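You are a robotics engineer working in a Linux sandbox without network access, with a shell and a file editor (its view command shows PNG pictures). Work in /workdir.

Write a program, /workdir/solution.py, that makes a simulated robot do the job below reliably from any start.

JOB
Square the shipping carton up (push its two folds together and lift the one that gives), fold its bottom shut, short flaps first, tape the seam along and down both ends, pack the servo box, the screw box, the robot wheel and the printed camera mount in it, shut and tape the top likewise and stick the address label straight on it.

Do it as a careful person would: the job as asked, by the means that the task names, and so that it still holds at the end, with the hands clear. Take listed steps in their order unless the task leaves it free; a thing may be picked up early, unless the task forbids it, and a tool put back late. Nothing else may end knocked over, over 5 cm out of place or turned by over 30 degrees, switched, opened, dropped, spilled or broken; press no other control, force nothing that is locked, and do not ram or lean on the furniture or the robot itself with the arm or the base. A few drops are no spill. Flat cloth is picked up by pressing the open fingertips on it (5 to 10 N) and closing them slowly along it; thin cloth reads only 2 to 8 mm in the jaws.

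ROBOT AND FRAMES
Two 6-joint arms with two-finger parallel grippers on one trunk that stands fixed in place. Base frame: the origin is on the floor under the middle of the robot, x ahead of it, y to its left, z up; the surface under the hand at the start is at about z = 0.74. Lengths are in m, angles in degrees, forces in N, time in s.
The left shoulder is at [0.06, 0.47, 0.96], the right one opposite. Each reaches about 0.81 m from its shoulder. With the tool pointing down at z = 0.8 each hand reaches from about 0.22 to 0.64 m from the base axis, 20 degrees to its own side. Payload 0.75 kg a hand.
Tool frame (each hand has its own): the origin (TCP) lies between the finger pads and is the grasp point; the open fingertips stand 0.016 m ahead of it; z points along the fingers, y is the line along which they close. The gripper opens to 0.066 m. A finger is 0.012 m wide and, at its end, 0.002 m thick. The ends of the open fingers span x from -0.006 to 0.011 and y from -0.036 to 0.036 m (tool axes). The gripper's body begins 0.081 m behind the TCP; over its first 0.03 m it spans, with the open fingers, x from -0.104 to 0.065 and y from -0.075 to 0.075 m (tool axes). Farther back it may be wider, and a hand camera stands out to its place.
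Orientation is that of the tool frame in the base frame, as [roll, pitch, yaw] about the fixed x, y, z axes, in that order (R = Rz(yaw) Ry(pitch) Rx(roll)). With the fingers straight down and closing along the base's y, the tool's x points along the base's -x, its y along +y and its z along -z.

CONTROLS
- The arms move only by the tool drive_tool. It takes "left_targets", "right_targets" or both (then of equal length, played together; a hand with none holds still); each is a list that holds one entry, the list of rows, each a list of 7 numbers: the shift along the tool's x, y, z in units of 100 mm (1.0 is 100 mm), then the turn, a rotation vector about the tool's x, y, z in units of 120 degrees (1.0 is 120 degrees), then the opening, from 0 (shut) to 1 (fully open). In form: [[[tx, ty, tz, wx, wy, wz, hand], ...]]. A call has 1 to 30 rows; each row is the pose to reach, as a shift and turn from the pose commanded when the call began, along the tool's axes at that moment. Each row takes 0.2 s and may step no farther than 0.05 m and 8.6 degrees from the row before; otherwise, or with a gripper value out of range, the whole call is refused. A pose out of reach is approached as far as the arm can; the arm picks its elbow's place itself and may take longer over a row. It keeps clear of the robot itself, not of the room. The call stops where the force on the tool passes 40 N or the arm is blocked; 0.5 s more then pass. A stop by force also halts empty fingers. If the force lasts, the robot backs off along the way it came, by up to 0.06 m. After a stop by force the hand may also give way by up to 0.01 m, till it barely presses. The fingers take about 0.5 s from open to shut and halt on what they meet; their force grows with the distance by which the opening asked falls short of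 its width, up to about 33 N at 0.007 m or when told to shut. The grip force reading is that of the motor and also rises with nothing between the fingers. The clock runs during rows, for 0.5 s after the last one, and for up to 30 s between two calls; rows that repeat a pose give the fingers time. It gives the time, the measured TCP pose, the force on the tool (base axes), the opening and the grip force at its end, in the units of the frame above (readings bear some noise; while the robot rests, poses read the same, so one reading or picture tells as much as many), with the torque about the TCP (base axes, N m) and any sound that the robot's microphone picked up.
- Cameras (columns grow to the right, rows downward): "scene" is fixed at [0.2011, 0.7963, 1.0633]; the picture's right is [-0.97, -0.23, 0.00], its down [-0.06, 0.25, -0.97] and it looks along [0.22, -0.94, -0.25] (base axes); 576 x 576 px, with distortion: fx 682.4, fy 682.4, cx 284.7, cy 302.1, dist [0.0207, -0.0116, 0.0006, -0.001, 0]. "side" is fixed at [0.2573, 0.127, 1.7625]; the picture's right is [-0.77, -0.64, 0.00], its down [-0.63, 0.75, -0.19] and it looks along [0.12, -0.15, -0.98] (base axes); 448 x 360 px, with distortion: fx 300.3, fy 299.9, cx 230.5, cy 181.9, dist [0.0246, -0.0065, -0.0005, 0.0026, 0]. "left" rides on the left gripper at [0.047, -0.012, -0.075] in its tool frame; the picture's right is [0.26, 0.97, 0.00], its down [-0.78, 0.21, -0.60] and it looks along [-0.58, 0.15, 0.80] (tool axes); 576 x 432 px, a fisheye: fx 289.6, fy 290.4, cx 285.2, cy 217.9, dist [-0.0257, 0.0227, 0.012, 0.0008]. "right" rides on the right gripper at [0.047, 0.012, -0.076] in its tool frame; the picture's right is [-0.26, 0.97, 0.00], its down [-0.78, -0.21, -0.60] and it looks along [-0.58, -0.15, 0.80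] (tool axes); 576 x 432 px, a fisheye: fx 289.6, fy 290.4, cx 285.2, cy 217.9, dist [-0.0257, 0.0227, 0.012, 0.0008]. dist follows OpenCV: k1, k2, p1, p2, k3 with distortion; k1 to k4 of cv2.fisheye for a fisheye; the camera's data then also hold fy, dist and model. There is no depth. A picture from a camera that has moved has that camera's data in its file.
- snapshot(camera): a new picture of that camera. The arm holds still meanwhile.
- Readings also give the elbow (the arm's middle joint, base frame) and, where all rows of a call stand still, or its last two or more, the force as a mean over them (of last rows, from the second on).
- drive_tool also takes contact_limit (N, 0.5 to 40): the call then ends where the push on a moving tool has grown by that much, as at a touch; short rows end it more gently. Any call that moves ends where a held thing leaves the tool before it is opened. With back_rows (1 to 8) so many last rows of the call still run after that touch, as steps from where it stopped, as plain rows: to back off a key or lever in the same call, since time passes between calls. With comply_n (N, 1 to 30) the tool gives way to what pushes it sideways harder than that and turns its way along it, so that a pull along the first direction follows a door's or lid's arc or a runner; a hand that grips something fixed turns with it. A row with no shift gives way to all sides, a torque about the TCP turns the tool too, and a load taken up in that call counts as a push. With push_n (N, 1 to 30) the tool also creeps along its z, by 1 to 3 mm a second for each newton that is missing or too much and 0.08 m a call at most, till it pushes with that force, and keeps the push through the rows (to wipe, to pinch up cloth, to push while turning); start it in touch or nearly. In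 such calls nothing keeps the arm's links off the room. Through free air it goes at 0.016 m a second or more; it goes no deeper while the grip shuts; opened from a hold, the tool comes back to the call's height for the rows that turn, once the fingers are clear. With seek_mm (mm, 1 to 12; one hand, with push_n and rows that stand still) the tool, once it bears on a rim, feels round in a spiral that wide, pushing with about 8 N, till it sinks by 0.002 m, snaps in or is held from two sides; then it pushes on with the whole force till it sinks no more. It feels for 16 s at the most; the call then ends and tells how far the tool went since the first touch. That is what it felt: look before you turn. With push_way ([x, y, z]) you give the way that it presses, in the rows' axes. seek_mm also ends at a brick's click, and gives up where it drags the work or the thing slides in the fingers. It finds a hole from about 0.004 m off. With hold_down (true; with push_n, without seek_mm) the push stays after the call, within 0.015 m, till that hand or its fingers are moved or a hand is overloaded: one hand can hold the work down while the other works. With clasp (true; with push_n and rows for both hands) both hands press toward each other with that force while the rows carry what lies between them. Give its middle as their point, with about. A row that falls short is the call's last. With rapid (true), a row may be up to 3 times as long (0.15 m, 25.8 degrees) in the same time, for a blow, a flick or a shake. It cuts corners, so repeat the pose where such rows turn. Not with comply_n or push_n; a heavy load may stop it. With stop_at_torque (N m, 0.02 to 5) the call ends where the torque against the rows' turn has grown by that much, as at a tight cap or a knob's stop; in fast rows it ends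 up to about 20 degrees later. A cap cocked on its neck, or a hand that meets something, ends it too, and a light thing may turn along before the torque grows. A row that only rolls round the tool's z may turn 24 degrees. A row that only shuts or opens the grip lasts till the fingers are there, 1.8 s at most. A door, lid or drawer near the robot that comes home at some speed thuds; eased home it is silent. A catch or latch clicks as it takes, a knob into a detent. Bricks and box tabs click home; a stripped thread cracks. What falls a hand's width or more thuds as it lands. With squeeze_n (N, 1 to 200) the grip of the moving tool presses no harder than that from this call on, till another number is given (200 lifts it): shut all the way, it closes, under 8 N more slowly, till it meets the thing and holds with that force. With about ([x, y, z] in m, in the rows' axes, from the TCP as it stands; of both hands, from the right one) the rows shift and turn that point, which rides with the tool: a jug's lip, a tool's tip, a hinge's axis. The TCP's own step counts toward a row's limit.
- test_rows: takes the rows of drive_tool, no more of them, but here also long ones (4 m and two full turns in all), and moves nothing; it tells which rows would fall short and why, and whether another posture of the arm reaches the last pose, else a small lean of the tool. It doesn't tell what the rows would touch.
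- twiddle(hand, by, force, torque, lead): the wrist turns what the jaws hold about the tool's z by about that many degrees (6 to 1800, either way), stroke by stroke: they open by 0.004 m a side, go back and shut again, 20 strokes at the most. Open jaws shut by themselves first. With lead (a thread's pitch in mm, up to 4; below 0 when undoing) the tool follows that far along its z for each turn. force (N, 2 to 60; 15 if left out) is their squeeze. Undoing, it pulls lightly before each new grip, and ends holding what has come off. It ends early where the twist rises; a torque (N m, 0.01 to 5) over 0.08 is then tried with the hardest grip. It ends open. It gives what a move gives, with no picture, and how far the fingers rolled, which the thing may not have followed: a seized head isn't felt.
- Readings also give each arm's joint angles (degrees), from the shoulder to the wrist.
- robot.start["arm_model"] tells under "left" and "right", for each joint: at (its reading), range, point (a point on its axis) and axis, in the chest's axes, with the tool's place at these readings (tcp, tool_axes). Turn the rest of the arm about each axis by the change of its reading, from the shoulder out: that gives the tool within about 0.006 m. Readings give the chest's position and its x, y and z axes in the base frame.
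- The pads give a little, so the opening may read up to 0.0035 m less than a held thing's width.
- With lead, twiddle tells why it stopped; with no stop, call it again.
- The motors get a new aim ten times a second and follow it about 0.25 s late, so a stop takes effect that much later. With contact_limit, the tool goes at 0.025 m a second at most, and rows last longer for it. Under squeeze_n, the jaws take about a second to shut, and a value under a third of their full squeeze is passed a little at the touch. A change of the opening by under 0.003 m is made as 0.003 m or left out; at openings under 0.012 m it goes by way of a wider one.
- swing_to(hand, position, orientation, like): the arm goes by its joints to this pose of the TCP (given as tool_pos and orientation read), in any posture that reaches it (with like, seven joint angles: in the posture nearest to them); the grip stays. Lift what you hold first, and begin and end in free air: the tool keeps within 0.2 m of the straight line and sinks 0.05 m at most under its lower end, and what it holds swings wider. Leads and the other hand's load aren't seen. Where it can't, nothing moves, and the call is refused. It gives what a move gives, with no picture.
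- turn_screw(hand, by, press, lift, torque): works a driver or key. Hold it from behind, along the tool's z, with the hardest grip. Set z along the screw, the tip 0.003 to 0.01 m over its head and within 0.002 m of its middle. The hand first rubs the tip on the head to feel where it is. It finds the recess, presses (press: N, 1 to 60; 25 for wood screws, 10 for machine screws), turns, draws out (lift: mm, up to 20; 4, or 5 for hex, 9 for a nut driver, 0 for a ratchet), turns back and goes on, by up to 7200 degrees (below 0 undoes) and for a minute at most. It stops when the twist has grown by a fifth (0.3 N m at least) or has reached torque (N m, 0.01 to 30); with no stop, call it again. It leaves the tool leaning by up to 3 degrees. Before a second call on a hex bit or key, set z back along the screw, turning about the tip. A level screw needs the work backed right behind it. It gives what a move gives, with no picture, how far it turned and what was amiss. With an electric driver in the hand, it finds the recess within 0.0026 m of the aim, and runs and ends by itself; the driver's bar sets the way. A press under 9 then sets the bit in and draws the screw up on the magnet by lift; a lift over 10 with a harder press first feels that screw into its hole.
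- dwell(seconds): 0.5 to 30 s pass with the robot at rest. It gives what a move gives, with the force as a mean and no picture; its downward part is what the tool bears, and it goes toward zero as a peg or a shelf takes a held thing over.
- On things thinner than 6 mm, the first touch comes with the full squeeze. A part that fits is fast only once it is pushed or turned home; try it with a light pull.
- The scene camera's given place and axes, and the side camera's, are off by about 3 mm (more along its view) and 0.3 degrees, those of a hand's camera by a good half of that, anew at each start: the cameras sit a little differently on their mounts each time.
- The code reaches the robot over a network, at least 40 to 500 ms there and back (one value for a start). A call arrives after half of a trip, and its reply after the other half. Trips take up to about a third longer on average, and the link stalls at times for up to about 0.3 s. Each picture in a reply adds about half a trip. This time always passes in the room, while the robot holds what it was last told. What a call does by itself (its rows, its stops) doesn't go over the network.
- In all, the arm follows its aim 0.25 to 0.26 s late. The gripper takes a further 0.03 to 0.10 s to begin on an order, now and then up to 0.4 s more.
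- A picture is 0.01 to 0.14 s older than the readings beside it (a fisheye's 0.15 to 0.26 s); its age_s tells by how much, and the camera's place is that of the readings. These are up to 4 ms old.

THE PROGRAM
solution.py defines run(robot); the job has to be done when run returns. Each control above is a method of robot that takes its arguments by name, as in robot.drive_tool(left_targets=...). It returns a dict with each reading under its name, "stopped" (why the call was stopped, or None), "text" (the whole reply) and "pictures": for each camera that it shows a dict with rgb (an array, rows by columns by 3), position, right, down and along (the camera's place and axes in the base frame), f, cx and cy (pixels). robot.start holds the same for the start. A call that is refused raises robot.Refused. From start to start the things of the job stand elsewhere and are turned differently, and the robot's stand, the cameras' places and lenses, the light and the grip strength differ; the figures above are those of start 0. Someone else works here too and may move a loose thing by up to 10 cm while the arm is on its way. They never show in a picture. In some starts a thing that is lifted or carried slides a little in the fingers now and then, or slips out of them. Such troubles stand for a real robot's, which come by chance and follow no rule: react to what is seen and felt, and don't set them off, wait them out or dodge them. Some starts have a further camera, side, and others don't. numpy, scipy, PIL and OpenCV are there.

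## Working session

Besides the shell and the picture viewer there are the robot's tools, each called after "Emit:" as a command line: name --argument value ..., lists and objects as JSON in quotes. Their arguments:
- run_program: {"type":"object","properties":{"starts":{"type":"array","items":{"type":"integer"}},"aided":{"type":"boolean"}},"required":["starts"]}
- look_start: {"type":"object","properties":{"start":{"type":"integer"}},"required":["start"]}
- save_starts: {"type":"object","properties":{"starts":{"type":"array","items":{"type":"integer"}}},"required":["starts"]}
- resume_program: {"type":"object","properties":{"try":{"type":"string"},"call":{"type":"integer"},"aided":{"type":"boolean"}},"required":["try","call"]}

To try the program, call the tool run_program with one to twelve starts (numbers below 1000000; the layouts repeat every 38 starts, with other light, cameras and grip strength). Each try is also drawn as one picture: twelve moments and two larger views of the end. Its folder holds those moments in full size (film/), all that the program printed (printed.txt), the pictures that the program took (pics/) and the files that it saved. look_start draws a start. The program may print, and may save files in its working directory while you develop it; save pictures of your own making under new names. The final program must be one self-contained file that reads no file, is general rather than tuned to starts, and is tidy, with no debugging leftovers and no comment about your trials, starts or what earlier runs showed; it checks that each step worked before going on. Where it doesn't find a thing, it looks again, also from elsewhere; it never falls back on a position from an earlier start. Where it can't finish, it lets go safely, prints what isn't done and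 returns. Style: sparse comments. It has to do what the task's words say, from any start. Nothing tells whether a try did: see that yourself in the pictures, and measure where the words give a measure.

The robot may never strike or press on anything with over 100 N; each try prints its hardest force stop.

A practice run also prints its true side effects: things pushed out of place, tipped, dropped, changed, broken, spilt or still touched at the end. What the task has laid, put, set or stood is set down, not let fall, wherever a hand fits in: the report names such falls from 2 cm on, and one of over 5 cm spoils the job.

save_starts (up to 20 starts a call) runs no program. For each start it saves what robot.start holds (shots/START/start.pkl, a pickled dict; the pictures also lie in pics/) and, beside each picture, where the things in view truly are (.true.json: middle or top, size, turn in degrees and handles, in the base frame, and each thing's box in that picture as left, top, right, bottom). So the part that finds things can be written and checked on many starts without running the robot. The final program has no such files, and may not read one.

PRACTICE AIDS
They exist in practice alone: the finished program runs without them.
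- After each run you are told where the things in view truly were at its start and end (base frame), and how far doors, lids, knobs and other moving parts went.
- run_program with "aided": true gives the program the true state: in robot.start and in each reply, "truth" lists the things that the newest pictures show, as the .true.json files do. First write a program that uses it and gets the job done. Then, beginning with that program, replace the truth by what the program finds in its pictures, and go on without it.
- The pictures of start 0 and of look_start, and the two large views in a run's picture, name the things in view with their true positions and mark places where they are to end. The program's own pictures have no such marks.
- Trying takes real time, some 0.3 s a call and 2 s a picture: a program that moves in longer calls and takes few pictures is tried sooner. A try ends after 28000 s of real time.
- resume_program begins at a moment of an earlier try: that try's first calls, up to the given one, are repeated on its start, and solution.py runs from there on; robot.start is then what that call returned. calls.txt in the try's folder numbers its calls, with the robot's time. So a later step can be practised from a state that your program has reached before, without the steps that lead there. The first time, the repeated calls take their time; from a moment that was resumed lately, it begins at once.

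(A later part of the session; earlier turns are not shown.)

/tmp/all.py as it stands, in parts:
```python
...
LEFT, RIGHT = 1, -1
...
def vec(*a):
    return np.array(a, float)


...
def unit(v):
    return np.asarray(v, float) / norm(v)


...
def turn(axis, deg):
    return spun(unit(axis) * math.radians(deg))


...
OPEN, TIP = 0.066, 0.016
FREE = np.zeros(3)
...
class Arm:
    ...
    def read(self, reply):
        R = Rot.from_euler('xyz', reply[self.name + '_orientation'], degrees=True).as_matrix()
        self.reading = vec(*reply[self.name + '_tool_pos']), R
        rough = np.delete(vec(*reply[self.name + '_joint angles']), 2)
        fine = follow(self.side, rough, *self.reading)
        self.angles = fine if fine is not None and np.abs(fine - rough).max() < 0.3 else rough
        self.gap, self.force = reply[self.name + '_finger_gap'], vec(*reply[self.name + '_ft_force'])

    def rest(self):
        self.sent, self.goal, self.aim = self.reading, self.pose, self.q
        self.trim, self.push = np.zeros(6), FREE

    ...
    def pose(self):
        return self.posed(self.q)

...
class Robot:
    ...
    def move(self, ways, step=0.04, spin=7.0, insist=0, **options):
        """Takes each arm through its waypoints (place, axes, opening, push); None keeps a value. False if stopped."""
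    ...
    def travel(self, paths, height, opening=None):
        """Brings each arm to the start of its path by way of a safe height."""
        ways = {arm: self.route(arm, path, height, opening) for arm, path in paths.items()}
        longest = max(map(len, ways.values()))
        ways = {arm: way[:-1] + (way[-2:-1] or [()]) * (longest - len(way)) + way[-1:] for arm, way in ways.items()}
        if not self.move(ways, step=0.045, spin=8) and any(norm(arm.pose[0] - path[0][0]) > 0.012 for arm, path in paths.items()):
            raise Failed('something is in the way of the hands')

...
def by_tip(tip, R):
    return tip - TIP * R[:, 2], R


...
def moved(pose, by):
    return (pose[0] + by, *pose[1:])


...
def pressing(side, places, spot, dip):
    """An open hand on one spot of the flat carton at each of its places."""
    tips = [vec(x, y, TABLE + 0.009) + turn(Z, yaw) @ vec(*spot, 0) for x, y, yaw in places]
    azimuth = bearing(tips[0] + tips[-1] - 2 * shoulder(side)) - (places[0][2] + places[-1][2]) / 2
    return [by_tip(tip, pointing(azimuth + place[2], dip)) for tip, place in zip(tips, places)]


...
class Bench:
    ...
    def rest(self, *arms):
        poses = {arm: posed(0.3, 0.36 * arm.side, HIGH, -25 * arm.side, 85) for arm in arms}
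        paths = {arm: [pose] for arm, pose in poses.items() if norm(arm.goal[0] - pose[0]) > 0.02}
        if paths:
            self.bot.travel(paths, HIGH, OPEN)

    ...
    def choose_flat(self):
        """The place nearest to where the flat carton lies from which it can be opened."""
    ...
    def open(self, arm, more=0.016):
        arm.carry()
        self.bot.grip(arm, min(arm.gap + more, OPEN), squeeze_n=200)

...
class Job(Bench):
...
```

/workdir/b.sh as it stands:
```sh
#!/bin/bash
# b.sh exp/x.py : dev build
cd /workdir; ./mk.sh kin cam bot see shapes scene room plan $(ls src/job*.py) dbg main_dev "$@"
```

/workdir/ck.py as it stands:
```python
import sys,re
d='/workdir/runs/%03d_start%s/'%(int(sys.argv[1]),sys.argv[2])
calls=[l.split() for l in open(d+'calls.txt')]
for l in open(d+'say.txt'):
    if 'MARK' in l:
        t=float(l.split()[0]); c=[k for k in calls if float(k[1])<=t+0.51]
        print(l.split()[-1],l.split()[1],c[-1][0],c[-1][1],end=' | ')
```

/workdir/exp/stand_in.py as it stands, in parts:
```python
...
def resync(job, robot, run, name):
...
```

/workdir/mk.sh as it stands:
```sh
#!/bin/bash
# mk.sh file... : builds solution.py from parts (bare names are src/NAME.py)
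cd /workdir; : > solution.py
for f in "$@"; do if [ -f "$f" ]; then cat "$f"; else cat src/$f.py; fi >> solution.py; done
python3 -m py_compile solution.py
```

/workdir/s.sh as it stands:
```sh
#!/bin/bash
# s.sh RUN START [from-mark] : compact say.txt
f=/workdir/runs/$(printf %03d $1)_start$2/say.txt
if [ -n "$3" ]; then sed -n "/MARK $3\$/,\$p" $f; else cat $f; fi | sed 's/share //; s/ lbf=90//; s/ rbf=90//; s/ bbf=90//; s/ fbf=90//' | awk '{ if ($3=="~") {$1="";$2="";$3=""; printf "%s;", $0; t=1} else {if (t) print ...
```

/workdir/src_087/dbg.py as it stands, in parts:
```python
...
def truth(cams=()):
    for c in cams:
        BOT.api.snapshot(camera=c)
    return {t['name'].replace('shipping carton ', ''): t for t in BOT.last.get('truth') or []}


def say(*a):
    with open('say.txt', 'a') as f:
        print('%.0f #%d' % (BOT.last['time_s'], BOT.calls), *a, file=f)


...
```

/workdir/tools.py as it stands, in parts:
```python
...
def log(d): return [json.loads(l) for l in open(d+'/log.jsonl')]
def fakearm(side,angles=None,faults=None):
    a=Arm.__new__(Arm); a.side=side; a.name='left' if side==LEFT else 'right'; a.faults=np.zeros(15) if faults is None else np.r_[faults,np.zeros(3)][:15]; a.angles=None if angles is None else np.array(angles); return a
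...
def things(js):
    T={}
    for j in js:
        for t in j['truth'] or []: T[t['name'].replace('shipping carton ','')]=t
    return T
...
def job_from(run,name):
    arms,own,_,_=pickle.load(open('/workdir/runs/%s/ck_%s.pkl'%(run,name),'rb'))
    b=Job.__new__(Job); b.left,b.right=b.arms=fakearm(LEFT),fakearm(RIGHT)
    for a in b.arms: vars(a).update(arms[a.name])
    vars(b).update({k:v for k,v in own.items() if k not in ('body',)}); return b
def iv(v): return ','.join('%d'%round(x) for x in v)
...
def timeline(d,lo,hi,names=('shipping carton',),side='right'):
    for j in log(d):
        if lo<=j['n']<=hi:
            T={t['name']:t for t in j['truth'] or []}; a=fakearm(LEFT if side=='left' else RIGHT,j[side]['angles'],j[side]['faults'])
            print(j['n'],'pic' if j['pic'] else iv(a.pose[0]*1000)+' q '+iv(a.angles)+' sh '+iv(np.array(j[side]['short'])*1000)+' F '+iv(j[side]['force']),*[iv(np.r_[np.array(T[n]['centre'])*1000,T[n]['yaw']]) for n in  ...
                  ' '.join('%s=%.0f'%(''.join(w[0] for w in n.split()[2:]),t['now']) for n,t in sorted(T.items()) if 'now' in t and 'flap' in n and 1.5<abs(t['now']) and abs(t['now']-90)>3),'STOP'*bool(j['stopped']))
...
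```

```bash
cd /workdir && cat > t38.py <<'E'
from tools import *
def tip(d):
    L=open(d+'/say.txt').read().split('\n')
    k=[i for i,l in enumerate(L) if ' tip_over ' in l or 'failed_tipped' in l]
    n=int(L[k[0]].split()[1][1:]); out=[]
    for j in log(d):
        if n-22<=j['n']<=n and not j['pic']:
            T=things([j]); a=fakearm(RIGHT,j['right']['angles'],j['right']['faults']); l=fakearm(LEFT,j['left']['angles'],j['left']['faults'])
            f,b=T.get('shipping carton'),T.get('back wall')
            if f and b and a.pose[0][2]<1.0 and j['right']['gap']>0.06:
                f,b=np.array(f['centre']),np.array(b['centre']); 
                if b[0]>f[0]: f,b=b,f
                w=unit(f-b); th=math.degrees(math.asin(-w[2])); u=unit(np.cross(w,Z)); up=np.cross(u,w); c=(f+b)/2
                g=[(lambda p,R:p+TIP*R[:,2]-R[:,1]*np.sign(R[2,1])*0.033)(*x.pose) for x in (l,a)]
                if th>1 and th<62: out.append('%d[%s|%s]e%d'%(th,iv((g[0]-c)@np.c_[u,w,up]*1000),iv((g[1]-c)@np.c_[u,w,up]*1000),((c+0.078*w-0.126*up)[2]-0.74)*1000))
    print(d[5:],*out[:5])
for s in sys.argv[1:]: tip('runs/'+s)
E
python3 t38.py 088_start144 088_start118 088_start124 088_start132 088_start140 087_start30 087_start84; ./s.sh 88 138 | cut -c1-150 | head -24
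```

```text
088_start144 2[-109,-56,29|110,-56,32]e12 21[-108,-58,32|111,-57,32]e15 24[-108,-58,32|111,-56,32]e8 24[-108,-58,33|111,-56,32]e0 21[-109,-58,32|110,-56,33]e-5
088_start118 7[-114,-61,31|104,-58,30]e1 23[-113,-61,31|104,-58,32]e13 25[-113,-61,31|104,-57,32]e5 26[-113,-61,32|104,-57,30]e-1 31[-113,-59,30|104,-52,26]e-6
088_start124 7[-111,-60,30|108,-64,32]e0 25[-110,-60,33|108,-63,26]e14 27[-111,-60,31|108,-63,30]e4 28[-110,-61,32|108,-63,28]e-1 36[-111,-57,29|108,-58,21]e-6
088_start132 6[-107,-65,28|110,-61,34]e1 22[-108,-65,28|110,-61,34]e12 29[-108,-66,28|110,-61,35]e0 37[-107,-66,27|110,-59,33]e-6 49[-107,-61,19|110,-52,27]e-6
088_start140 6[-109,-66,33|102,-59,34]e0 53[-109,-65,25|100,-56,33]e9 55[-109,-64,26|100,-56,33]e4 56[-108,-64,25|100,-57,34]e0
087_start30 7[-109,-54,34|110,-63,35]e0 24[-107,-55,38|113,-62,35]e7 24[-108,-55,38|111,-62,37]e3 25[-107,-55,37|111,-63,36]e-1 28[-108,-55,37|111,-55,30]e-6
087_start84 7[-106,-58,34|113,-68,35]e0 36[-104,-59,37|115,-68,32]e1 40[-104,-60,36|114,-68,33]e-3 50[-104,-60,36|115,-67,30]e-5 60[-103,-60,39|116,-66,27]e-7
17 #14 MARK survey
37 #26 pick l screw True (0, 90) 324,66,91 332,65,797
47 #32 shift l screw True (0, 90) 275,160,0 280,163,756
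51 #37 pick l robot False (0, 90) 390,102,0 393,102,751
51 #37 shift l robot False (0, 90) 390,102,0 393,102,751
64 #50 pick l robot True (0, 90) 390,102,0 393,103,791
72 #56 shift l robot True (0, 90) 535,180,30 541,179,751
90 #70 pick r servo True (0, 90) 324,-41,38 331,-35,794
98 #76 shift r servo True (0, 90) 275,0,0 280,-1,754
109 #81 STOP stopped in row 4 (right hand): the arm was blocked (hand on something outside); the comman
112 #84 STOP stopped in row 2 (right hand): the arm was blocked (hand on something outside); the comman
141 #104 pick l servo True (0, 90) 276,-1,0 282,-1,796
148 #110 shift l servo True (0, 90) 355,100,0 359,103,754
153 #113 fit 423,-225,-92 0.88 (431,-222,742 -92) lw=2
166 #118 drag
169 #121 fit 423,-225,-92 0.83 (431,-222,742 -92) lw=2
176 #124 fit 423,-225,-92 0.93 (431,-222,742 -92) lw=2
188 #128 drag
192 #131 fit 397,-223,-92 0.82 (404,-220,742 -92) lw=2
199 #134 fit 397,-223,-92 0.90 (404,-220,742 -92) lw=2
212 #139 drag
216 #142 fit 399,-224,-94 0.94 (406,-220,742 -93) lw=2
222 #145 fit 398,-223,-93 0.91 (406,-220,742 -93) lw=2
237 #150 drag
```

```bash
cd /workdir && python3 - <<'E'
from tools import *
d='runs/088_start138'
timeline(d,77,86,('label feeder',),'right')
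for lo in (115,125,136):
    timeline(d,lo,lo+3,('shipping carton',),'right')
b=job_from('088_start138','failed_square'); print(b.site,b.label,b.flat,b.choose_flat(), b.right.faults[:6])
E
./s.sh 88 138 | cut -c1-150 | grep -A1 " drag" | grep fit | head -14 | cut -d' ' -f4 | tr '\n' ' '
```

```text
77 483,-119,864 q 31,33,85,35,44,-86 sh 0,0,0 F 0,0,3 472,-26,777,-76  
78 483,-121,783 q 31,41,87,42,35,-96 sh 1,2,1 F 0,0,4 472,-26,777,-76  
79 482,-101,786 q 33,42,85,41,35,-93 sh -2,0,-2 F -7,-6,2 472,-26,777,-76  
80 501,-96,780 q 33,45,80,35,35,-86 sh -31,39,3 F -6,-18,2 472,-26,777,-76  
81 504,-88,774 q 34,47,77,34,36,-84 sh -44,75,9 F 8,6,-4 470,-16,777,-77  STOP
82 524,-74,796 q 34,48,72,30,36,-78 sh -64,61,-12 F -5,-23,3 468,-9,777,-77  
83 508,-68,795 q 35,47,74,31,36,-80 sh -45,40,-11 F 16,-3,-5 466,0,777,-76  
84 494,-63,780 q 36,47,75,33,35,-80 sh -31,36,4 F 6,4,-3 464,10,777,-78  STOP
85 469,-27,885 q 41,38,73,28,44,-71 sh -6,-1,-21 F 2,1,-5 464,10,777,-78  
86 295,-363,1057 q 23,-24,114,4,82,0 sh 5,3,-7 F 6,4,2  
115 426,-299,799 q 23,24,110,5,41,-4 sh -5,-1,-14 F 0,1,3 431,-222,742,-92  
116 343,-297,771 q 30,20,127,4,30,4 sh -1,-4,-6 F 6,3,-6 431,-222,742,-92  
117 344,-299,768 q 30,20,126,4,30,3 sh -2,-2,-3 F -6,-3,4 431,-222,742,-92  
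118 350,-299,824 q 29,11,125,5,38,2 sh -6,1,-6 F 1,0,-7 431,-222,742,-92  
125 312,-355,980 q 23,-26,133,5,53,0 sh -4,1,-7 F -3,0,-1 431,-222,742,-92  
126 424,-299,795 q 24,24,111,5,40,-3 sh -5,-2,-10 F 0,0,4 431,-222,742,-92  
127 341,-298,768 q 30,20,127,4,30,3 sh 0,-2,-3 F 7,3,-3 404,-220,742,-92  
128 348,-295,828 q 30,10,125,5,38,3 sh -7,-3,-10 F 1,0,-6 404,-220,742,-92  
136 391,-461,792 q 0,16,126,6,33,10 sh -5,-2,-7 F 0,0,4 404,-220,742,-92  
137 484,-441,775 q 2,30,105,7,40,-12 sh -6,-7,-10 F -7,0,1 404,-220,742,-92  
138 479,-450,766 q 1,32,105,5,41,-11 sh -1,1,-1 F -7,0,2 405,-220,743,-92  
139 480,-456,818 q 1,25,103,4,49,-10 sh -1,6,-2 F 0,0,-5 406,-220,742,-93  
[  0.345  -0.2   -82.   ] [ 0.4348  0.0007 11.4279] [  0.4072  -0.2245 -98.4414] [  0.345  -0.225 -70.   ] [ 1.1977  0.2726  0.2157 -3.9585  0.4214 -0.3677]
423,-225,-92 397,-223,-92 399,-224,-94 400,-225,-94 400,-225,-94 404,-223,-96 407,-224,-98 407,-224,-98 407,-225,-99 406,-224,-98 408,-225,-99 409,-225,-99 409,-226,-99 410,-227,-100 
```

```bash
cd /workdir && python3 ck.py 88 138 && cat > exp/r3.py <<'E'


def run(robot):
    job = Job(robot)
    resync(job, robot, '088_start138', 'failed_square')
    arm = job.right; sign = -1
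    job.rest(job.left)
    def where():
        c = truth(['scene'])['shipping carton']; return vec(*c['centre'][:2], c['yaw'])
    for gap, roll, dip, force in ((OPEN, 0, 88, 8), (0, 0, 88, 8), (0, 0, 88, 8), (0.02, 0, 88, 8), (0.02, 0, 88, 8), (OPEN, 3, 88, 8), (OPEN, -3, 88, 8), (OPEN, 0, 75, 8), (OPEN, 0, 75, 8),
                                  (0, 0, 72, 8), (0, 0, 72, 8), (OPEN, 0, 100, 8), (0, 0, 100, 8), (OPEN, 0, 88, 8), (OPEN, 0, 88, 4)):
        a = where(); sign = -1 if a[0] > 0.39 else 1
        start = a - (0.006, 0, 0)
        way = [start + vec(sign * 0.04 * t, 0, 0) for t in np.linspace(0, 1, 4)]
        path = [by_tip(p + TIP * R[:, 2], R @ turn(X, roll)) for p, R in pressing(RIGHT, way, (0.075, 0), dip)]
        job.bot.travel({arm: [moved(path[0], 0.02 * Z)] + path}, 0.82, gap)
        job.bot.move({arm: [path[0], (None, None, None, -force * Z)] + [(*pose, None, force * (unit(pose[0] - before[0]) / 2 - Z)) for before, pose in zip(path, path[1:])]}, step=0.012, spin=4, insist=2)
        p, R = arm.pose
        job.bot.move({arm: [(*arm.pose, None, FREE), moved(arm.pose, 0.03 * Z)]}, step=0.025, insist=1)
        b = where()
        say('T', gap, roll, dip, force, sign, 'moved', iv((b - a) * (1000, 1000, 1)), 'z %.0f' % (p[2] * 1000), 'roll %.1f' % math.degrees(R[2, 1]))
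E
./b.sh exp/stand_in.py exp/r3.py
```

```text
survey #14 14 17.4 | failed_square #197 197 338.1 | 
```

Emit:
resume_program --try "088_start138" --call 197 --aided true

```text
start 138: the program ran to its end; ended at 433 s after 78 calls; force stops 0; side effects: none; picture: runs/089_start138/film.png
truly, at the start (base frame, m): shipping carton middle [0.431, -0.222, 0.742], turned -92.0 degrees; servo box middle [0.328, -0.037, 0.754], turned 38.0 degrees; shipping carton inside top [0.386, -0.22, 0.818], turned -92.0 degrees; screw box middle [0.332, 0.066, 0.756], turned -88.0 degrees; robot wheel middle [0.443, 0.118, 0.751], turned 111.0 degrees; printed camera mount middle [0.366, 0.194, 0.757], turned -122.0 degrees; address label middle [0.446, -0.032, 0.815], turned -76.0 degrees; shipping carton left bottom flap middle [0.347, -0.189, 0.748], turned to 0.0 degrees (shut 90.0, open 0.0); shipping carton front bottom flap middle [0.342, -0.219, 0.742], turned to 0.0 degrees (shut 90.0, open 0.0); shipping carton left wall middle [0.432, -0.192, 0.748], turned to 2.0 degrees (shut 90.0, open 0.0); shipping carton back bottom flap middle [0.337, -0.369, 0.751], turned to 0.0 degrees (shut 90.0, open 0.0); shipping carton left top flap middle [0.516, -0.194, 0.748], turned to 0.0 degrees (shut 90.0, open 0.0); shipping carton back wall middle [0.426, -0.371, 0.751], turned to 178.0 degrees (shut 90.0, open 0.0); shipping carton front top flap middle [0.519, -0.224, 0.742], turned to 0.0 degrees (shut 90.0, open 0.0); label feeder middle [0.472, -0.026, 0.777], turned -76.0 degrees; shipping carton right bottom flap middle [0.34, -0.399, 0.744], turned to -0.0 degrees (shut 90.0, open 0.0)
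truly, at the end (base frame, m): shipping carton middle [0.373, -0.179, 0.742], turned -98.0 degrees; servo box middle [0.359, 0.103, 0.754], turned 1.0 degrees; shipping carton inside top [0.328, -0.173, 0.818], turned -98.0 degrees; screw box middle [0.28, 0.163, 0.756], turned -180.0 degrees; robot wheel middle [0.541, 0.179, 0.751], turned 142.0 degrees; printed camera mount middle [0.366, 0.194, 0.757], turned -122.0 degrees; address label middle [0.439, 0.004, 0.815], turned -78.0 degrees; shipping carton back wall middle [0.353, -0.328, 0.751], turned to 178.0 degrees (shut 90.0, open 0.0); shipping carton left wall middle [0.377, -0.149, 0.748], turned to 2.0 degrees (shut 90.0, open 0.0); shipping carton back bottom flap middle [0.265, -0.316, 0.751], turned to 0.4 degrees (shut 90.0, open 0.0); shipping carton front bottom flap middle [0.285, -0.167, 0.742], turned to 0.0 degrees (shut 90.0, open 0.0); shipping carton back top flap middle [0.441, -0.339, 0.751], turned to 0.4 degrees (shut 90.0, open 0.0); shipping carton front top flap middle [0.461, -0.191, 0.742], turned to 0.0 degrees (shut 90.0, open 0.0); shipping carton left bottom flap middle [0.292, -0.138, 0.748], turned to 0.0 degrees (shut 90.0, open 0.0); shipping carton left top flap middle [0.461, -0.16, 0.748], turned to 0.0 degrees (shut 90.0, open 0.0); label feeder middle [0.464, 0.01, 0.777], turned -78.0 degrees
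truly, parts that move: shipping carton left bottom flap turns from 90 (shut) to 0 (open) degrees: 0 at the start, 0 to 0 on the way, 0 at the end; shipping carton front bottom flap turns from 90 (shut) to 0 (open) degrees: 0 at the start, 0 to 0 on the way, 0 at the end; shipping carton left wall turns from 90 (shut) to 0 (open) degrees: 2 at the start, 2 to 2 on the way, 2 at the end; shipping carton back bottom flap turns from 90 (shut) to 0 (open) degrees: 0 at the start, 0 to 0.4 on the way, 0.4 at the end; shipping carton left top flap turns from 90 (shut) to 0 (open) degrees: 0 at the start, 0 to 0 on the way, 0 at the end; shipping carton back wall turns from 90 (shut) to 0 (open) degrees: 178 at the start, 178 to 178 on the way, 178 at the end; shipping carton front top flap turns from 90 (shut) to 0 (open) degrees: 0 at the start, 0 to 0 on the way, 0 at the end; shipping carton right bottom flap turns from 90 (shut) to 0 (open) degrees: -0 at the start, -0 to -0 on the way, -0 at the end
```

```bash
cd /workdir && grep " T " runs/089_start138/say.txt | cut -d' ' -f4-
```

```text
0.066 0 88 8 -1 moved -30,1,0 z 768 roll 0.1
0 0 88 8 1 moved 48,-1,-6 z 767 roll 0.1
0 0 88 8 -1 moved -37,5,4 z 768 roll -0.3
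0.02 0 88 8 -1 moved -36,1,2 z 768 roll 0.2
0.02 0 88 8 1 moved 41,4,1 z 768 roll 0.1
0.066 3 88 8 -1 moved -33,1,-1 z 770 roll -2.8
0.066 -3 88 8 1 moved 45,3,0 z 769 roll 2.9
0.066 0 75 8 -1 moved -31,3,0 z 769 roll 0.2
0.066 0 75 8 1 moved 43,6,0 z 769 roll -0.1
0 0 72 8 -1 moved -34,0,0 z 769 roll 0.1
0 0 72 8 1 moved 44,6,-1 z 769 roll 0.1
0.066 0 100 8 -1 moved -34,6,2 z 768 roll -0.0
0 0 100 8 -1 moved -37,2,0 z 768 roll 0.1
0.066 0 88 8 1 moved 44,2,-1 z 768 roll 0.1
0.066 0 88 4 -1 moved -34,3,0 z 768 roll 0.1
```

```bash
cd /workdir && python3 - <<'E'
from tools import *
S=set()
for d in ('runs/088_start138','runs/088_start144','runs/088_start122'):
    for j in log(d):
        if j['stopped'] and not j['pic'] and j['stopped'][18:60] not in S: S.add(j['stopped'][18:60]); print(j['stopped'])
# mean z error in free travel before/after stops
for d in ('088_start138','088_start144','088_start122','088_start124','088_start114'):
    o=[];acc=[]
    for j in log('runs/'+d):
        if j['pic']:
            s=j['pic'][0]
            if s in('left','right'): acc.append((s,j[s]['short']))
        elif j['stopped'] or len(acc)>60:
            if len(acc)>5: o.append('%d:%s'%(j['n'],'/'.join(iv(np.median([x for k,x in acc if k==s] or [[0,0,0]],0)*1000) for s in('left','right')))+'S'*bool(j['stopped'])); acc=[]
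    print(d[4:],*o[:9])
E
./s.sh 88 144 folded2 | cut -c1-250 | sed -n 2,22p
```

```text
stopped in row 4 (right hand): the arm was blocked (hand on something outside); the commanded pose is now the measured one
stopped in row 3 (right hand): the force on the tool passed its limit at 40 N (the readings are from after the stop); the commanded pose is now the measured one
stopped in row 8 (right hand): the held thing left the tool; the commanded pose is now the measured one
start138 81:-1,0,0/-1,1,0S 260:0,1,-6/-1,5,-5 421:0,1,-6/0,6,-5 575:-1,1,-6/0,4,-6 731:-1,1,-7/-1,5,-5
start144 132:0,-1,0/0,0,0S 200:2,-1,-3/1,2,-3S 519:-2,0,-3/1,1,-4 923:-1,0,-5/-1,0,-5 1034:0,0,-4/-2,0,-3S 1300:1,-1,-1/-1,0,-3 1571:0,-1,0/-1,1,-3 1869:0,-1,-1/-1,0,-1 2199:0,-1,-1/0,0,0
start122 240:0,0,0/0,0,-1S 616:0,-1,-3/1,2,-4 884:1,0,-4/-1,0,-7S
start124 175:0,0,0/0,-1,0S 544:-1,-2,-2/0,0,-3 927:0,1,-3/-1,0,-4
start114 387:-1,0,0/1,0,0 709:1,0,-1/1,0,0 840:-1,0,0/1,1,0S
1503 #1024 hold_shut (264,-145,792 89) btf=84 ftf=84 ltf=89 rtf=89
1516 #1034 STOP stopped in row 6 (right hand): the held thing left the tool; the commanded pose is now the
1516 #1034 FAILED Failed('something slipped out of the right hand') line 2330, in _moved line 409, in move line 437, in play line 449, in went
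1516 #1034 MARK failed_sealed2
1532 #1045 fit 344,-147,-91,90,53,110,54,81 0.93 (265,-146,792 89) btf=52 ftf=52 ltf=89 lw=90 rtf=87
1554 #1056 fallen 449,-606,10,0 true 441,-609,769 11 tilt 0
1554 #1056 retrieve_gun 441,-609,769 11 tilt 0
1563 #1060 hold_shut (265,-146,792 89) btf=84 ftf=86 ltf=89 rtf=89
1582 #1074 take_gun (265,-146,792 89) btf=86 ftf=87 ltf=90 rtf=90
 rip -14,0,12 phi 36/-0; rip 17,0,12 phi 37/0; rip 37,0,12 phi 37/0; rip 58,-1,10 phi 37/0; rip 76,1,11 phi 31/0; rip 92,2,9 phi 24/1; snap 121,-6,-31 phi 52/-0;
1617 #1113 tape (265,-146,792 89) btf=90 ftf=90 ltf=90 rtf=90
1628 #1119 lay_gun (265,-146,792 89) btf=90 ftf=90 ltf=90 rtf=90
1631 #1122 fit 344,-149,-91,92,91,87,91,91 0.85 (265,-146,792 89) btf=90 ftf=90 ltf=90 lw=90 rtf=90
1636 #1125 least_tape -0.00
1636 #1125 least_tape -0.01
1642 #1129 hold_shut (265,-146,792 89) btf=90 ftf=90 ltf=90 rtf=90
1663 #1143 take_gun (265,-147,792 89) btf=90 ftf=90 ltf=90 rtf=90
 rip -19,-3,11 phi 36/-0; rip -5,-2,11 phi 36/0; rip 13,-1,12 phi 36/0; rip 34,0,11 phi 37/0; rip 53,1,12 phi 36/0; rip 73,1,12 phi 31/0; rip 99,3,11 phi 14/1; snap 123,-9,-39 phi 54/-1;
1699 #1183 tape (265,-148,792 89) btf=90 ftf=90 ltf=90 rtf=90
1709 #1189 lay_gun (265,-148,792 89) btf=90 ftf=90 ltf=90 rtf=90
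1713 #1192 fit 345,-151,-91,91,91,94,91,91 0.92 (265,-148,792 89) btf=90 ftf=90 ltf=90 lw=90 rtf=90
```

```bash
cd /workdir && ls && wc -l src/*.py && cat b.sh mk.sh s.sh && cat src/bot.py
```

```text
__pycache__
armfit.py
b.sh
boxes.pkl
calib.py
calib2.py
calib3.py
calib4.py
chk.py
ck.py
col.py
dims.py
dry.py
e88.py
ed.py
exp
faults.pkl
g1.py
g2.py
lay.py
lay2.py
layouts.pkl
mk.sh
old
pics
runs
s.sh
sag.py
sag2.py
shots
sm.py
solution.py
src
src_071
src_082
src_087
start0
stiff.py
t1.py
t10.py
t11.py
t12.py
t13.py
t14.py
t15.py
t16.py
t17.py
t18.py
t19.py
t2.py
t20.py
t21.py
t22.py
t23.py
t24.py
t25.py
t26.py
t27.py
t28.py
t29.py
t3.py
t30.py
t31.py
t32.py
t33.py
t34.py
t35.py
t36.py
t37.py
t38.py
t4.py
t5.py
t6.py
t7.py
t8.py
t9.py
tab.py
tools.py
uplay.py
v
   249 src/bot.py
   106 src/cam.py
   100 src/dbg.py
   161 src/job1.py
   280 src/job2.py
   104 src/job3.py
   148 src/job4.py
   195 src/job5.py
   150 src/job6.py
   128 src/job7.py
   167 src/kin.py
    26 src/main.py
   120 src/main_dev.py
    79 src/plan.py
    36 src/room.py
   128 src/scene.py
   193 src/see.py
    85 src/shapes.py
  2455 total
#!/bin/bash
# b.sh exp/x.py : dev build
cd /workdir; ./mk.sh kin cam bot see shapes scene room plan $(ls src/job*.py) dbg main_dev "$@"
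#!/bin/bash
# mk.sh file... : builds solution.py from parts (bare names are src/NAME.py)
cd /workdir; : > solution.py
for f in "$@"; do if [ -f "$f" ]; then cat "$f"; else cat src/$f.py; fi >> solution.py; done
python3 -m py_compile solution.py
#!/bin/bash
# s.sh RUN START [from-mark] : compact say.txt
f=/workdir/runs/$(printf %03d $1)_start$2/say.txt
if [ -n "$3" ]; then sed -n "/MARK $3\$/,\$p" $f; else cat $f; fi | sed 's/share //; s/ lbf=90//; s/ rbf=90//; s/ bbf=90//; s/ fbf=90//' | awk '{ if ($3=="~") {$1="";$2="";$3=""; printf "%s;", $0; t=1} else {if (t) print ""; t=0; print} }' | tr -s ' ' | cut -c1-${W:-260}


# -------------------------------------------------------------------- arms

YIELD = vec(0.65, 0.121, 0.095, 0.35, 0.3, 1.0)
DRAG, DRAG_PER_TORQUE = vec(0.13, 0.17, 0.46, 0.17, 0.2, 0.25), vec(0, 0.07, 0, 0.3, 0, 0)
FAULTS = np.r_[1.2, 0.3, 0.3, 3.0, 2.0, 3.0, [0.002] * 3, [0.003] * 3, [0.005] * 3]
OPEN, TIP = 0.066, 0.016
FREE = np.zeros(3)


def between(a, b, t):
    return (a[0] + (b[0] - a[0]) * t, a[1] @ spun(rotvec(a[1].T @ b[1]) * t), *(u + (v - u) * t for u, v in zip(a[2:], b[2:])))


class Arm:
    """One arm in true coordinates: it allows for its joints' offsets, sag and friction."""

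    def __init__(self, side, reply):
        self.side, self.name = side, 'left' if side == LEFT else 'right'
        self.faults, self.way = 0 * FAULTS, np.zeros(6)
        self.white = self.fingers = None
        self.carry()
        self.read(reply)
        self.opening = self.gap
        self.rest()

    def carry(self, width=0.0, origin=None, nose=FREE, weight=0.0):
        self.width, self.origin, self.nose, self.weight = width, origin, nose, weight

    def read(self, reply):
        R = Rot.from_euler('xyz', reply[self.name + '_orientation'], degrees=True).as_matrix()
        self.reading = vec(*reply[self.name + '_tool_pos']), R
        rough = np.delete(vec(*reply[self.name + '_joint angles']), 2)
        fine = follow(self.side, rough, *self.reading)
        self.angles = fine if fine is not None and np.abs(fine - rough).max() < 0.3 else rough
        self.gap, self.force = reply[self.name + '_finger_gap'], vec(*reply[self.name + '_ft_force'])

    def rest(self):
        self.sent, self.goal, self.aim = self.reading, self.pose, self.q
        self.trim, self.push = np.zeros(6), FREE

    def recalibrate(self, faults):
        self.aim, self.faults = self.aim + (faults - self.faults)[:6], faults
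        self.goal = self.posed(self.aim)

    def posed(self, q):
        p, R = forward(self.side, q)
        return p + self.faults[12:], R

    def solve(self, q, p, R):
        return follow(self.side, q, p - self.faults[12:], R)

    @property
    def q(self):
        return self.angles + self.faults[:6]

    @property
    def pose(self):
        return self.posed(self.q)

    @property
    def short(self):
        return self.goal[0] - self.pose[0]

    def command(self, p, R, push):
        """What to send so that the tool comes to a pose and pushes there with a force."""
        q = self.solve(self.aim, p, R)
        if q is None or margin(q) < min(-2, margin(self.aim) - 1.5):
            raise Failed('the %s hand cannot reach %s' % (self.name, np.round(p, 2)))
        self.way = np.clip(self.way + (q - self.aim) / 0.15, -1, 1)
        self.trim = self.trim * math.exp(-norm(q - self.aim) / 150)
        self.aim, self.goal, self.push = q, (p, R), push
        load = torques(self.side, q, [(push, self.nose), (self.weight * Z, self.nose / 2)])
        q = q - self.faults[:6] + YIELD * load + self.way * (DRAG + DRAG_PER_TORQUE * np.abs(load)) + self.trim
        q[2] = max(q[2], 13)
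        return forward(self.side, q)

    def correct(self, gain=1.0, most=6.0):
        error = self.aim - self.q
        error[np.abs(error) < 0.1] = 0
        self.way = np.where(error * self.way < 0, np.sign(error), self.way)
        self.trim = np.clip(self.trim + gain * error, -most, most)

    def postures(self, poses):
        return postures(self.side, [(pose[0] - self.faults[12:], pose[1]) for pose in poses])

    def ease(self, poses):
        return max((least for _, least in self.postures(poses)), default=-np.inf)

    def highest(self, q, height):
        """The pose over that of a posture, up to a height and leaning as little as may be, that the arm reaches from it."""
        def ease(*poses):
            return min(self.postures([(p, R), *poses]), key=lambda found: norm(wrap(found[0] - q)), default=(q, -np.inf))[1]

        p, R = self.posed(q)
        axis, least = np.cross(p - shoulder(self.side), Z), min(ease() - 1, 4)
        poses = ((vec(p[0], p[1], z), turn(axis, lean) @ R) for z in np.arange(height, p[2], -0.02) for lean in range(0, 41, 8))
        return next((pose for pose in poses if ease(pose) > least), (p, R))


class Robot:
    def __init__(self, robot):
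        self.api = robot
        self.left, self.right = self.arms = Arm(LEFT, robot.start), Arm(RIGHT, robot.start)
        self.heard = ''

    def take(self, reply):
        for arm in self.arms:
            arm.read(reply)
        self.heard += ' '.join(line for line in reply['text'].split('\n') if line.startswith('heard')) + ' '
        return reply

    def move(self, ways, step=0.04, spin=7.0, insist=0, **options):
        """Takes each arm through its waypoints (place, axes, opening, push); None keeps a value. False if stopped."""
        now = {arm: (*arm.goal, arm.opening, arm.push) for arm in ways}
        rows = []
        for k in range(max(map(len, ways.values()))):
            then = {}
            for arm, way in ways.items():
                point = (tuple(way[min(k, len(way) - 1)]) + (None,) * 4)[:4]
                then[arm] = tuple(old if new is None else new for old, new in zip(now[arm], point))
            n = math.ceil(max(max(norm(then[arm][0] - now[arm][0]) / step, angle_between(then[arm][1], now[arm][1]) / spin,
                                  norm(then[arm][3] - now[arm][3]) / 4, 0.5) for arm in ways) - 1e-6)
            rows += [{arm: between(now[arm], then[arm], (i + 1) / n) for arm in ways} for i in range(n)]
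            now = then
        self.heard = ''
        for _ in range(insist + 1):
            kept = {arm: dict(vars(arm)) for arm in ways}
            try:
                orders = [{arm: (*arm.command(p, R, push), gap) for arm, (p, R, gap, push) in row.items()} for row in rows]
            except Failed:
                for arm in ways:
                    vars(arm).update(kept[arm])
                raise
            rows = rows[self.play(orders, **options):]
            if not rows:
                return True
        return False

    def play(self, orders, **options):
        """Sends the orders in steps that the controls accept; gives how many of them were carried out."""
        last = {arm: (*arm.sent, arm.opening) for arm in self.arms}
        steps = []
        for k, order in enumerate(orders):
            order = {**last, **order}
            n = math.ceil(max(max(norm(order[arm][0] - last[arm][0]) / 0.0495, angle_between(order[arm][1], last[arm][1]) / 8.5, 1)
                              for arm in last))
            steps += [(k, {arm: between(last[arm], order[arm], (i + 1) / n) for arm in last}) for i in range(n)]
            last = order
        size = math.ceil(len(steps) / math.ceil(len(steps) / 30))
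        for i in range(0, len(steps), size):
            part, targets = steps[i:i + size], {}
            for arm in last:
                p0, R0 = arm.sent
                targets[arm.name + '_targets'] = [[
                    [*map(float, R0.T @ (p - p0) * 10), *map(float, np.degrees(rotvec(R0.T @ R)) / 120), float(np.clip(gap / OPEN, 0, 1))]
                    for p, R, gap in (row[arm] for _, row in part)]]
            reply = self.take(self.api.drive_tool(**targets, **options))
            row = re.search(r'stopped in row (\d+)', reply['text'])
            k, reached = part[min(int(row[1]), len(part)) - 1 if row else -1]
            for arm in last:
                *arm.sent, arm.opening = reached[arm]
            if not self.went(reply):
                return k
        return len(orders)

    def went(self, reply):
        """Whether a move ran to its end. A lost load is a failure."""
        halted = [arm for arm in self.arms if reply['stopped'] or arm.name + ' hand out of reach' in reply['text']]
        for arm in halted:
            arm.rest()
        for arm in self.arms:
            if arm.width and (arm.gap < arm.width - 0.008 or arm.name + ' hand): the held thing left' in (reply['stopped'] or '')):
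                arm.carry()
                raise Failed('something slipped out of the %s hand' % arm.name)
        return not halted

    def settle(self, *arms, within=0.002, tries=2):
        for _ in range(tries):
            off = [arm for arm in arms if norm(arm.short) > within]
            if off:
                for arm in off:
                    arm.correct()
                self.move({arm: [()] for arm in off})

    def grip(self, arm, opening, **options):
        return self.move({arm: [(None, None, opening)] * 2}, **options)

    def wait(self, seconds):
        self.take(self.api.dwell(seconds=seconds))

    def swing(self, arm, q):
        if margin(q) < -2:
            return False
        kept = dict(vars(arm))
        arm.aim, arm.trim = q, np.zeros(6)
        p, R = arm.command(*arm.posed(q), FREE)
        try:
            reply = self.take(self.api.swing_to(hand=arm.name, position=p.tolist(), like=np.insert(q, 2, 0).tolist(),
                                                orientation=Rot.from_matrix(R).as_euler('xyz', degrees=True).tolist()))
        except self.api.Refused:
            vars(arm).update(kept)
            return False
        arm.sent = p, R
        return self.went(reply)

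    def route(self, arm, path, height, opening):
        """Waypoints to the start of a path in a posture that suits it; where only a swing gets there, the arm swings now."""
        p, R = path[0][:2]
        first = arm.highest(arm.aim, height)
        for q, least in sorted(arm.postures(path), key=lambda k: -min(k[1], 14) - k[1] / 100 - 4 * (k[0][4] * arm.aim[4] > 0)):
            if least < -5:
                break
            last = arm.highest(q, height)
            q0, q1, start, end = arm.solve(arm.aim, *first), arm.solve(q, *last), first[0], last[0]
            shares = np.linspace(0, 1, math.ceil(max(norm(end - start) / 0.04, np.abs(q1 - q0).max() / 7, 1)) + 1)[1:]
            bowed = [(*arm.posed(q0 + (q1 - q0) * t), opening) for t in shares]
            straight = [(start + (end - start) * t, pose[1], opening) for t, pose in zip(shares, bowed)]
            level = [(vec(*bow[0][:2], pose[0][2]), *pose[1:]) for bow, pose in zip(bowed, straight)]
            for way in (straight, bowed, level):
                if joins(arm, [first] + way, q1) and min(pose[0][2] for pose in way) > min(start[2], end[2]) - 0.02:
                    return [first] + way + [(p, R, opening)]
            self.move({arm: [first]})
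            if self.swing(arm, q1):
                return [(p, R, opening)]
        raise Failed('the %s hand cannot reach %s' % (arm.name, np.round(p, 2)))

    def travel(self, paths, height, opening=None):
        """Brings each arm to the start of its path by way of a safe height."""
        ways = {arm: self.route(arm, path, height, opening) for arm, path in paths.items()}
        longest = max(map(len, ways.values()))
        ways = {arm: way[:-1] + (way[-2:-1] or [()]) * (longest - len(way)) + way[-1:] for arm, way in ways.items()}
        if not self.move(ways, step=0.045, spin=8) and any(norm(arm.pose[0] - path[0][0]) > 0.012 for arm, path in paths.items()):
            raise Failed('something is in the way of the hands')

    def look(self, arm):
        shot = Shot(self.api.snapshot(camera=arm.name)['pictures'][arm.name], arm.white, arm)
        shot.fingers = arm.fingers if arm.gap > 0.06 else None
        return shot


def joins(arm, way, end):
    q = arm.aim
    for pose in way:
        q = arm.solve(q, *pose[:2])
        if q is None or margin(q) < 2 or abs(q[4]) < 8:
            return False
    return np.abs(q - end).max() < 20
```

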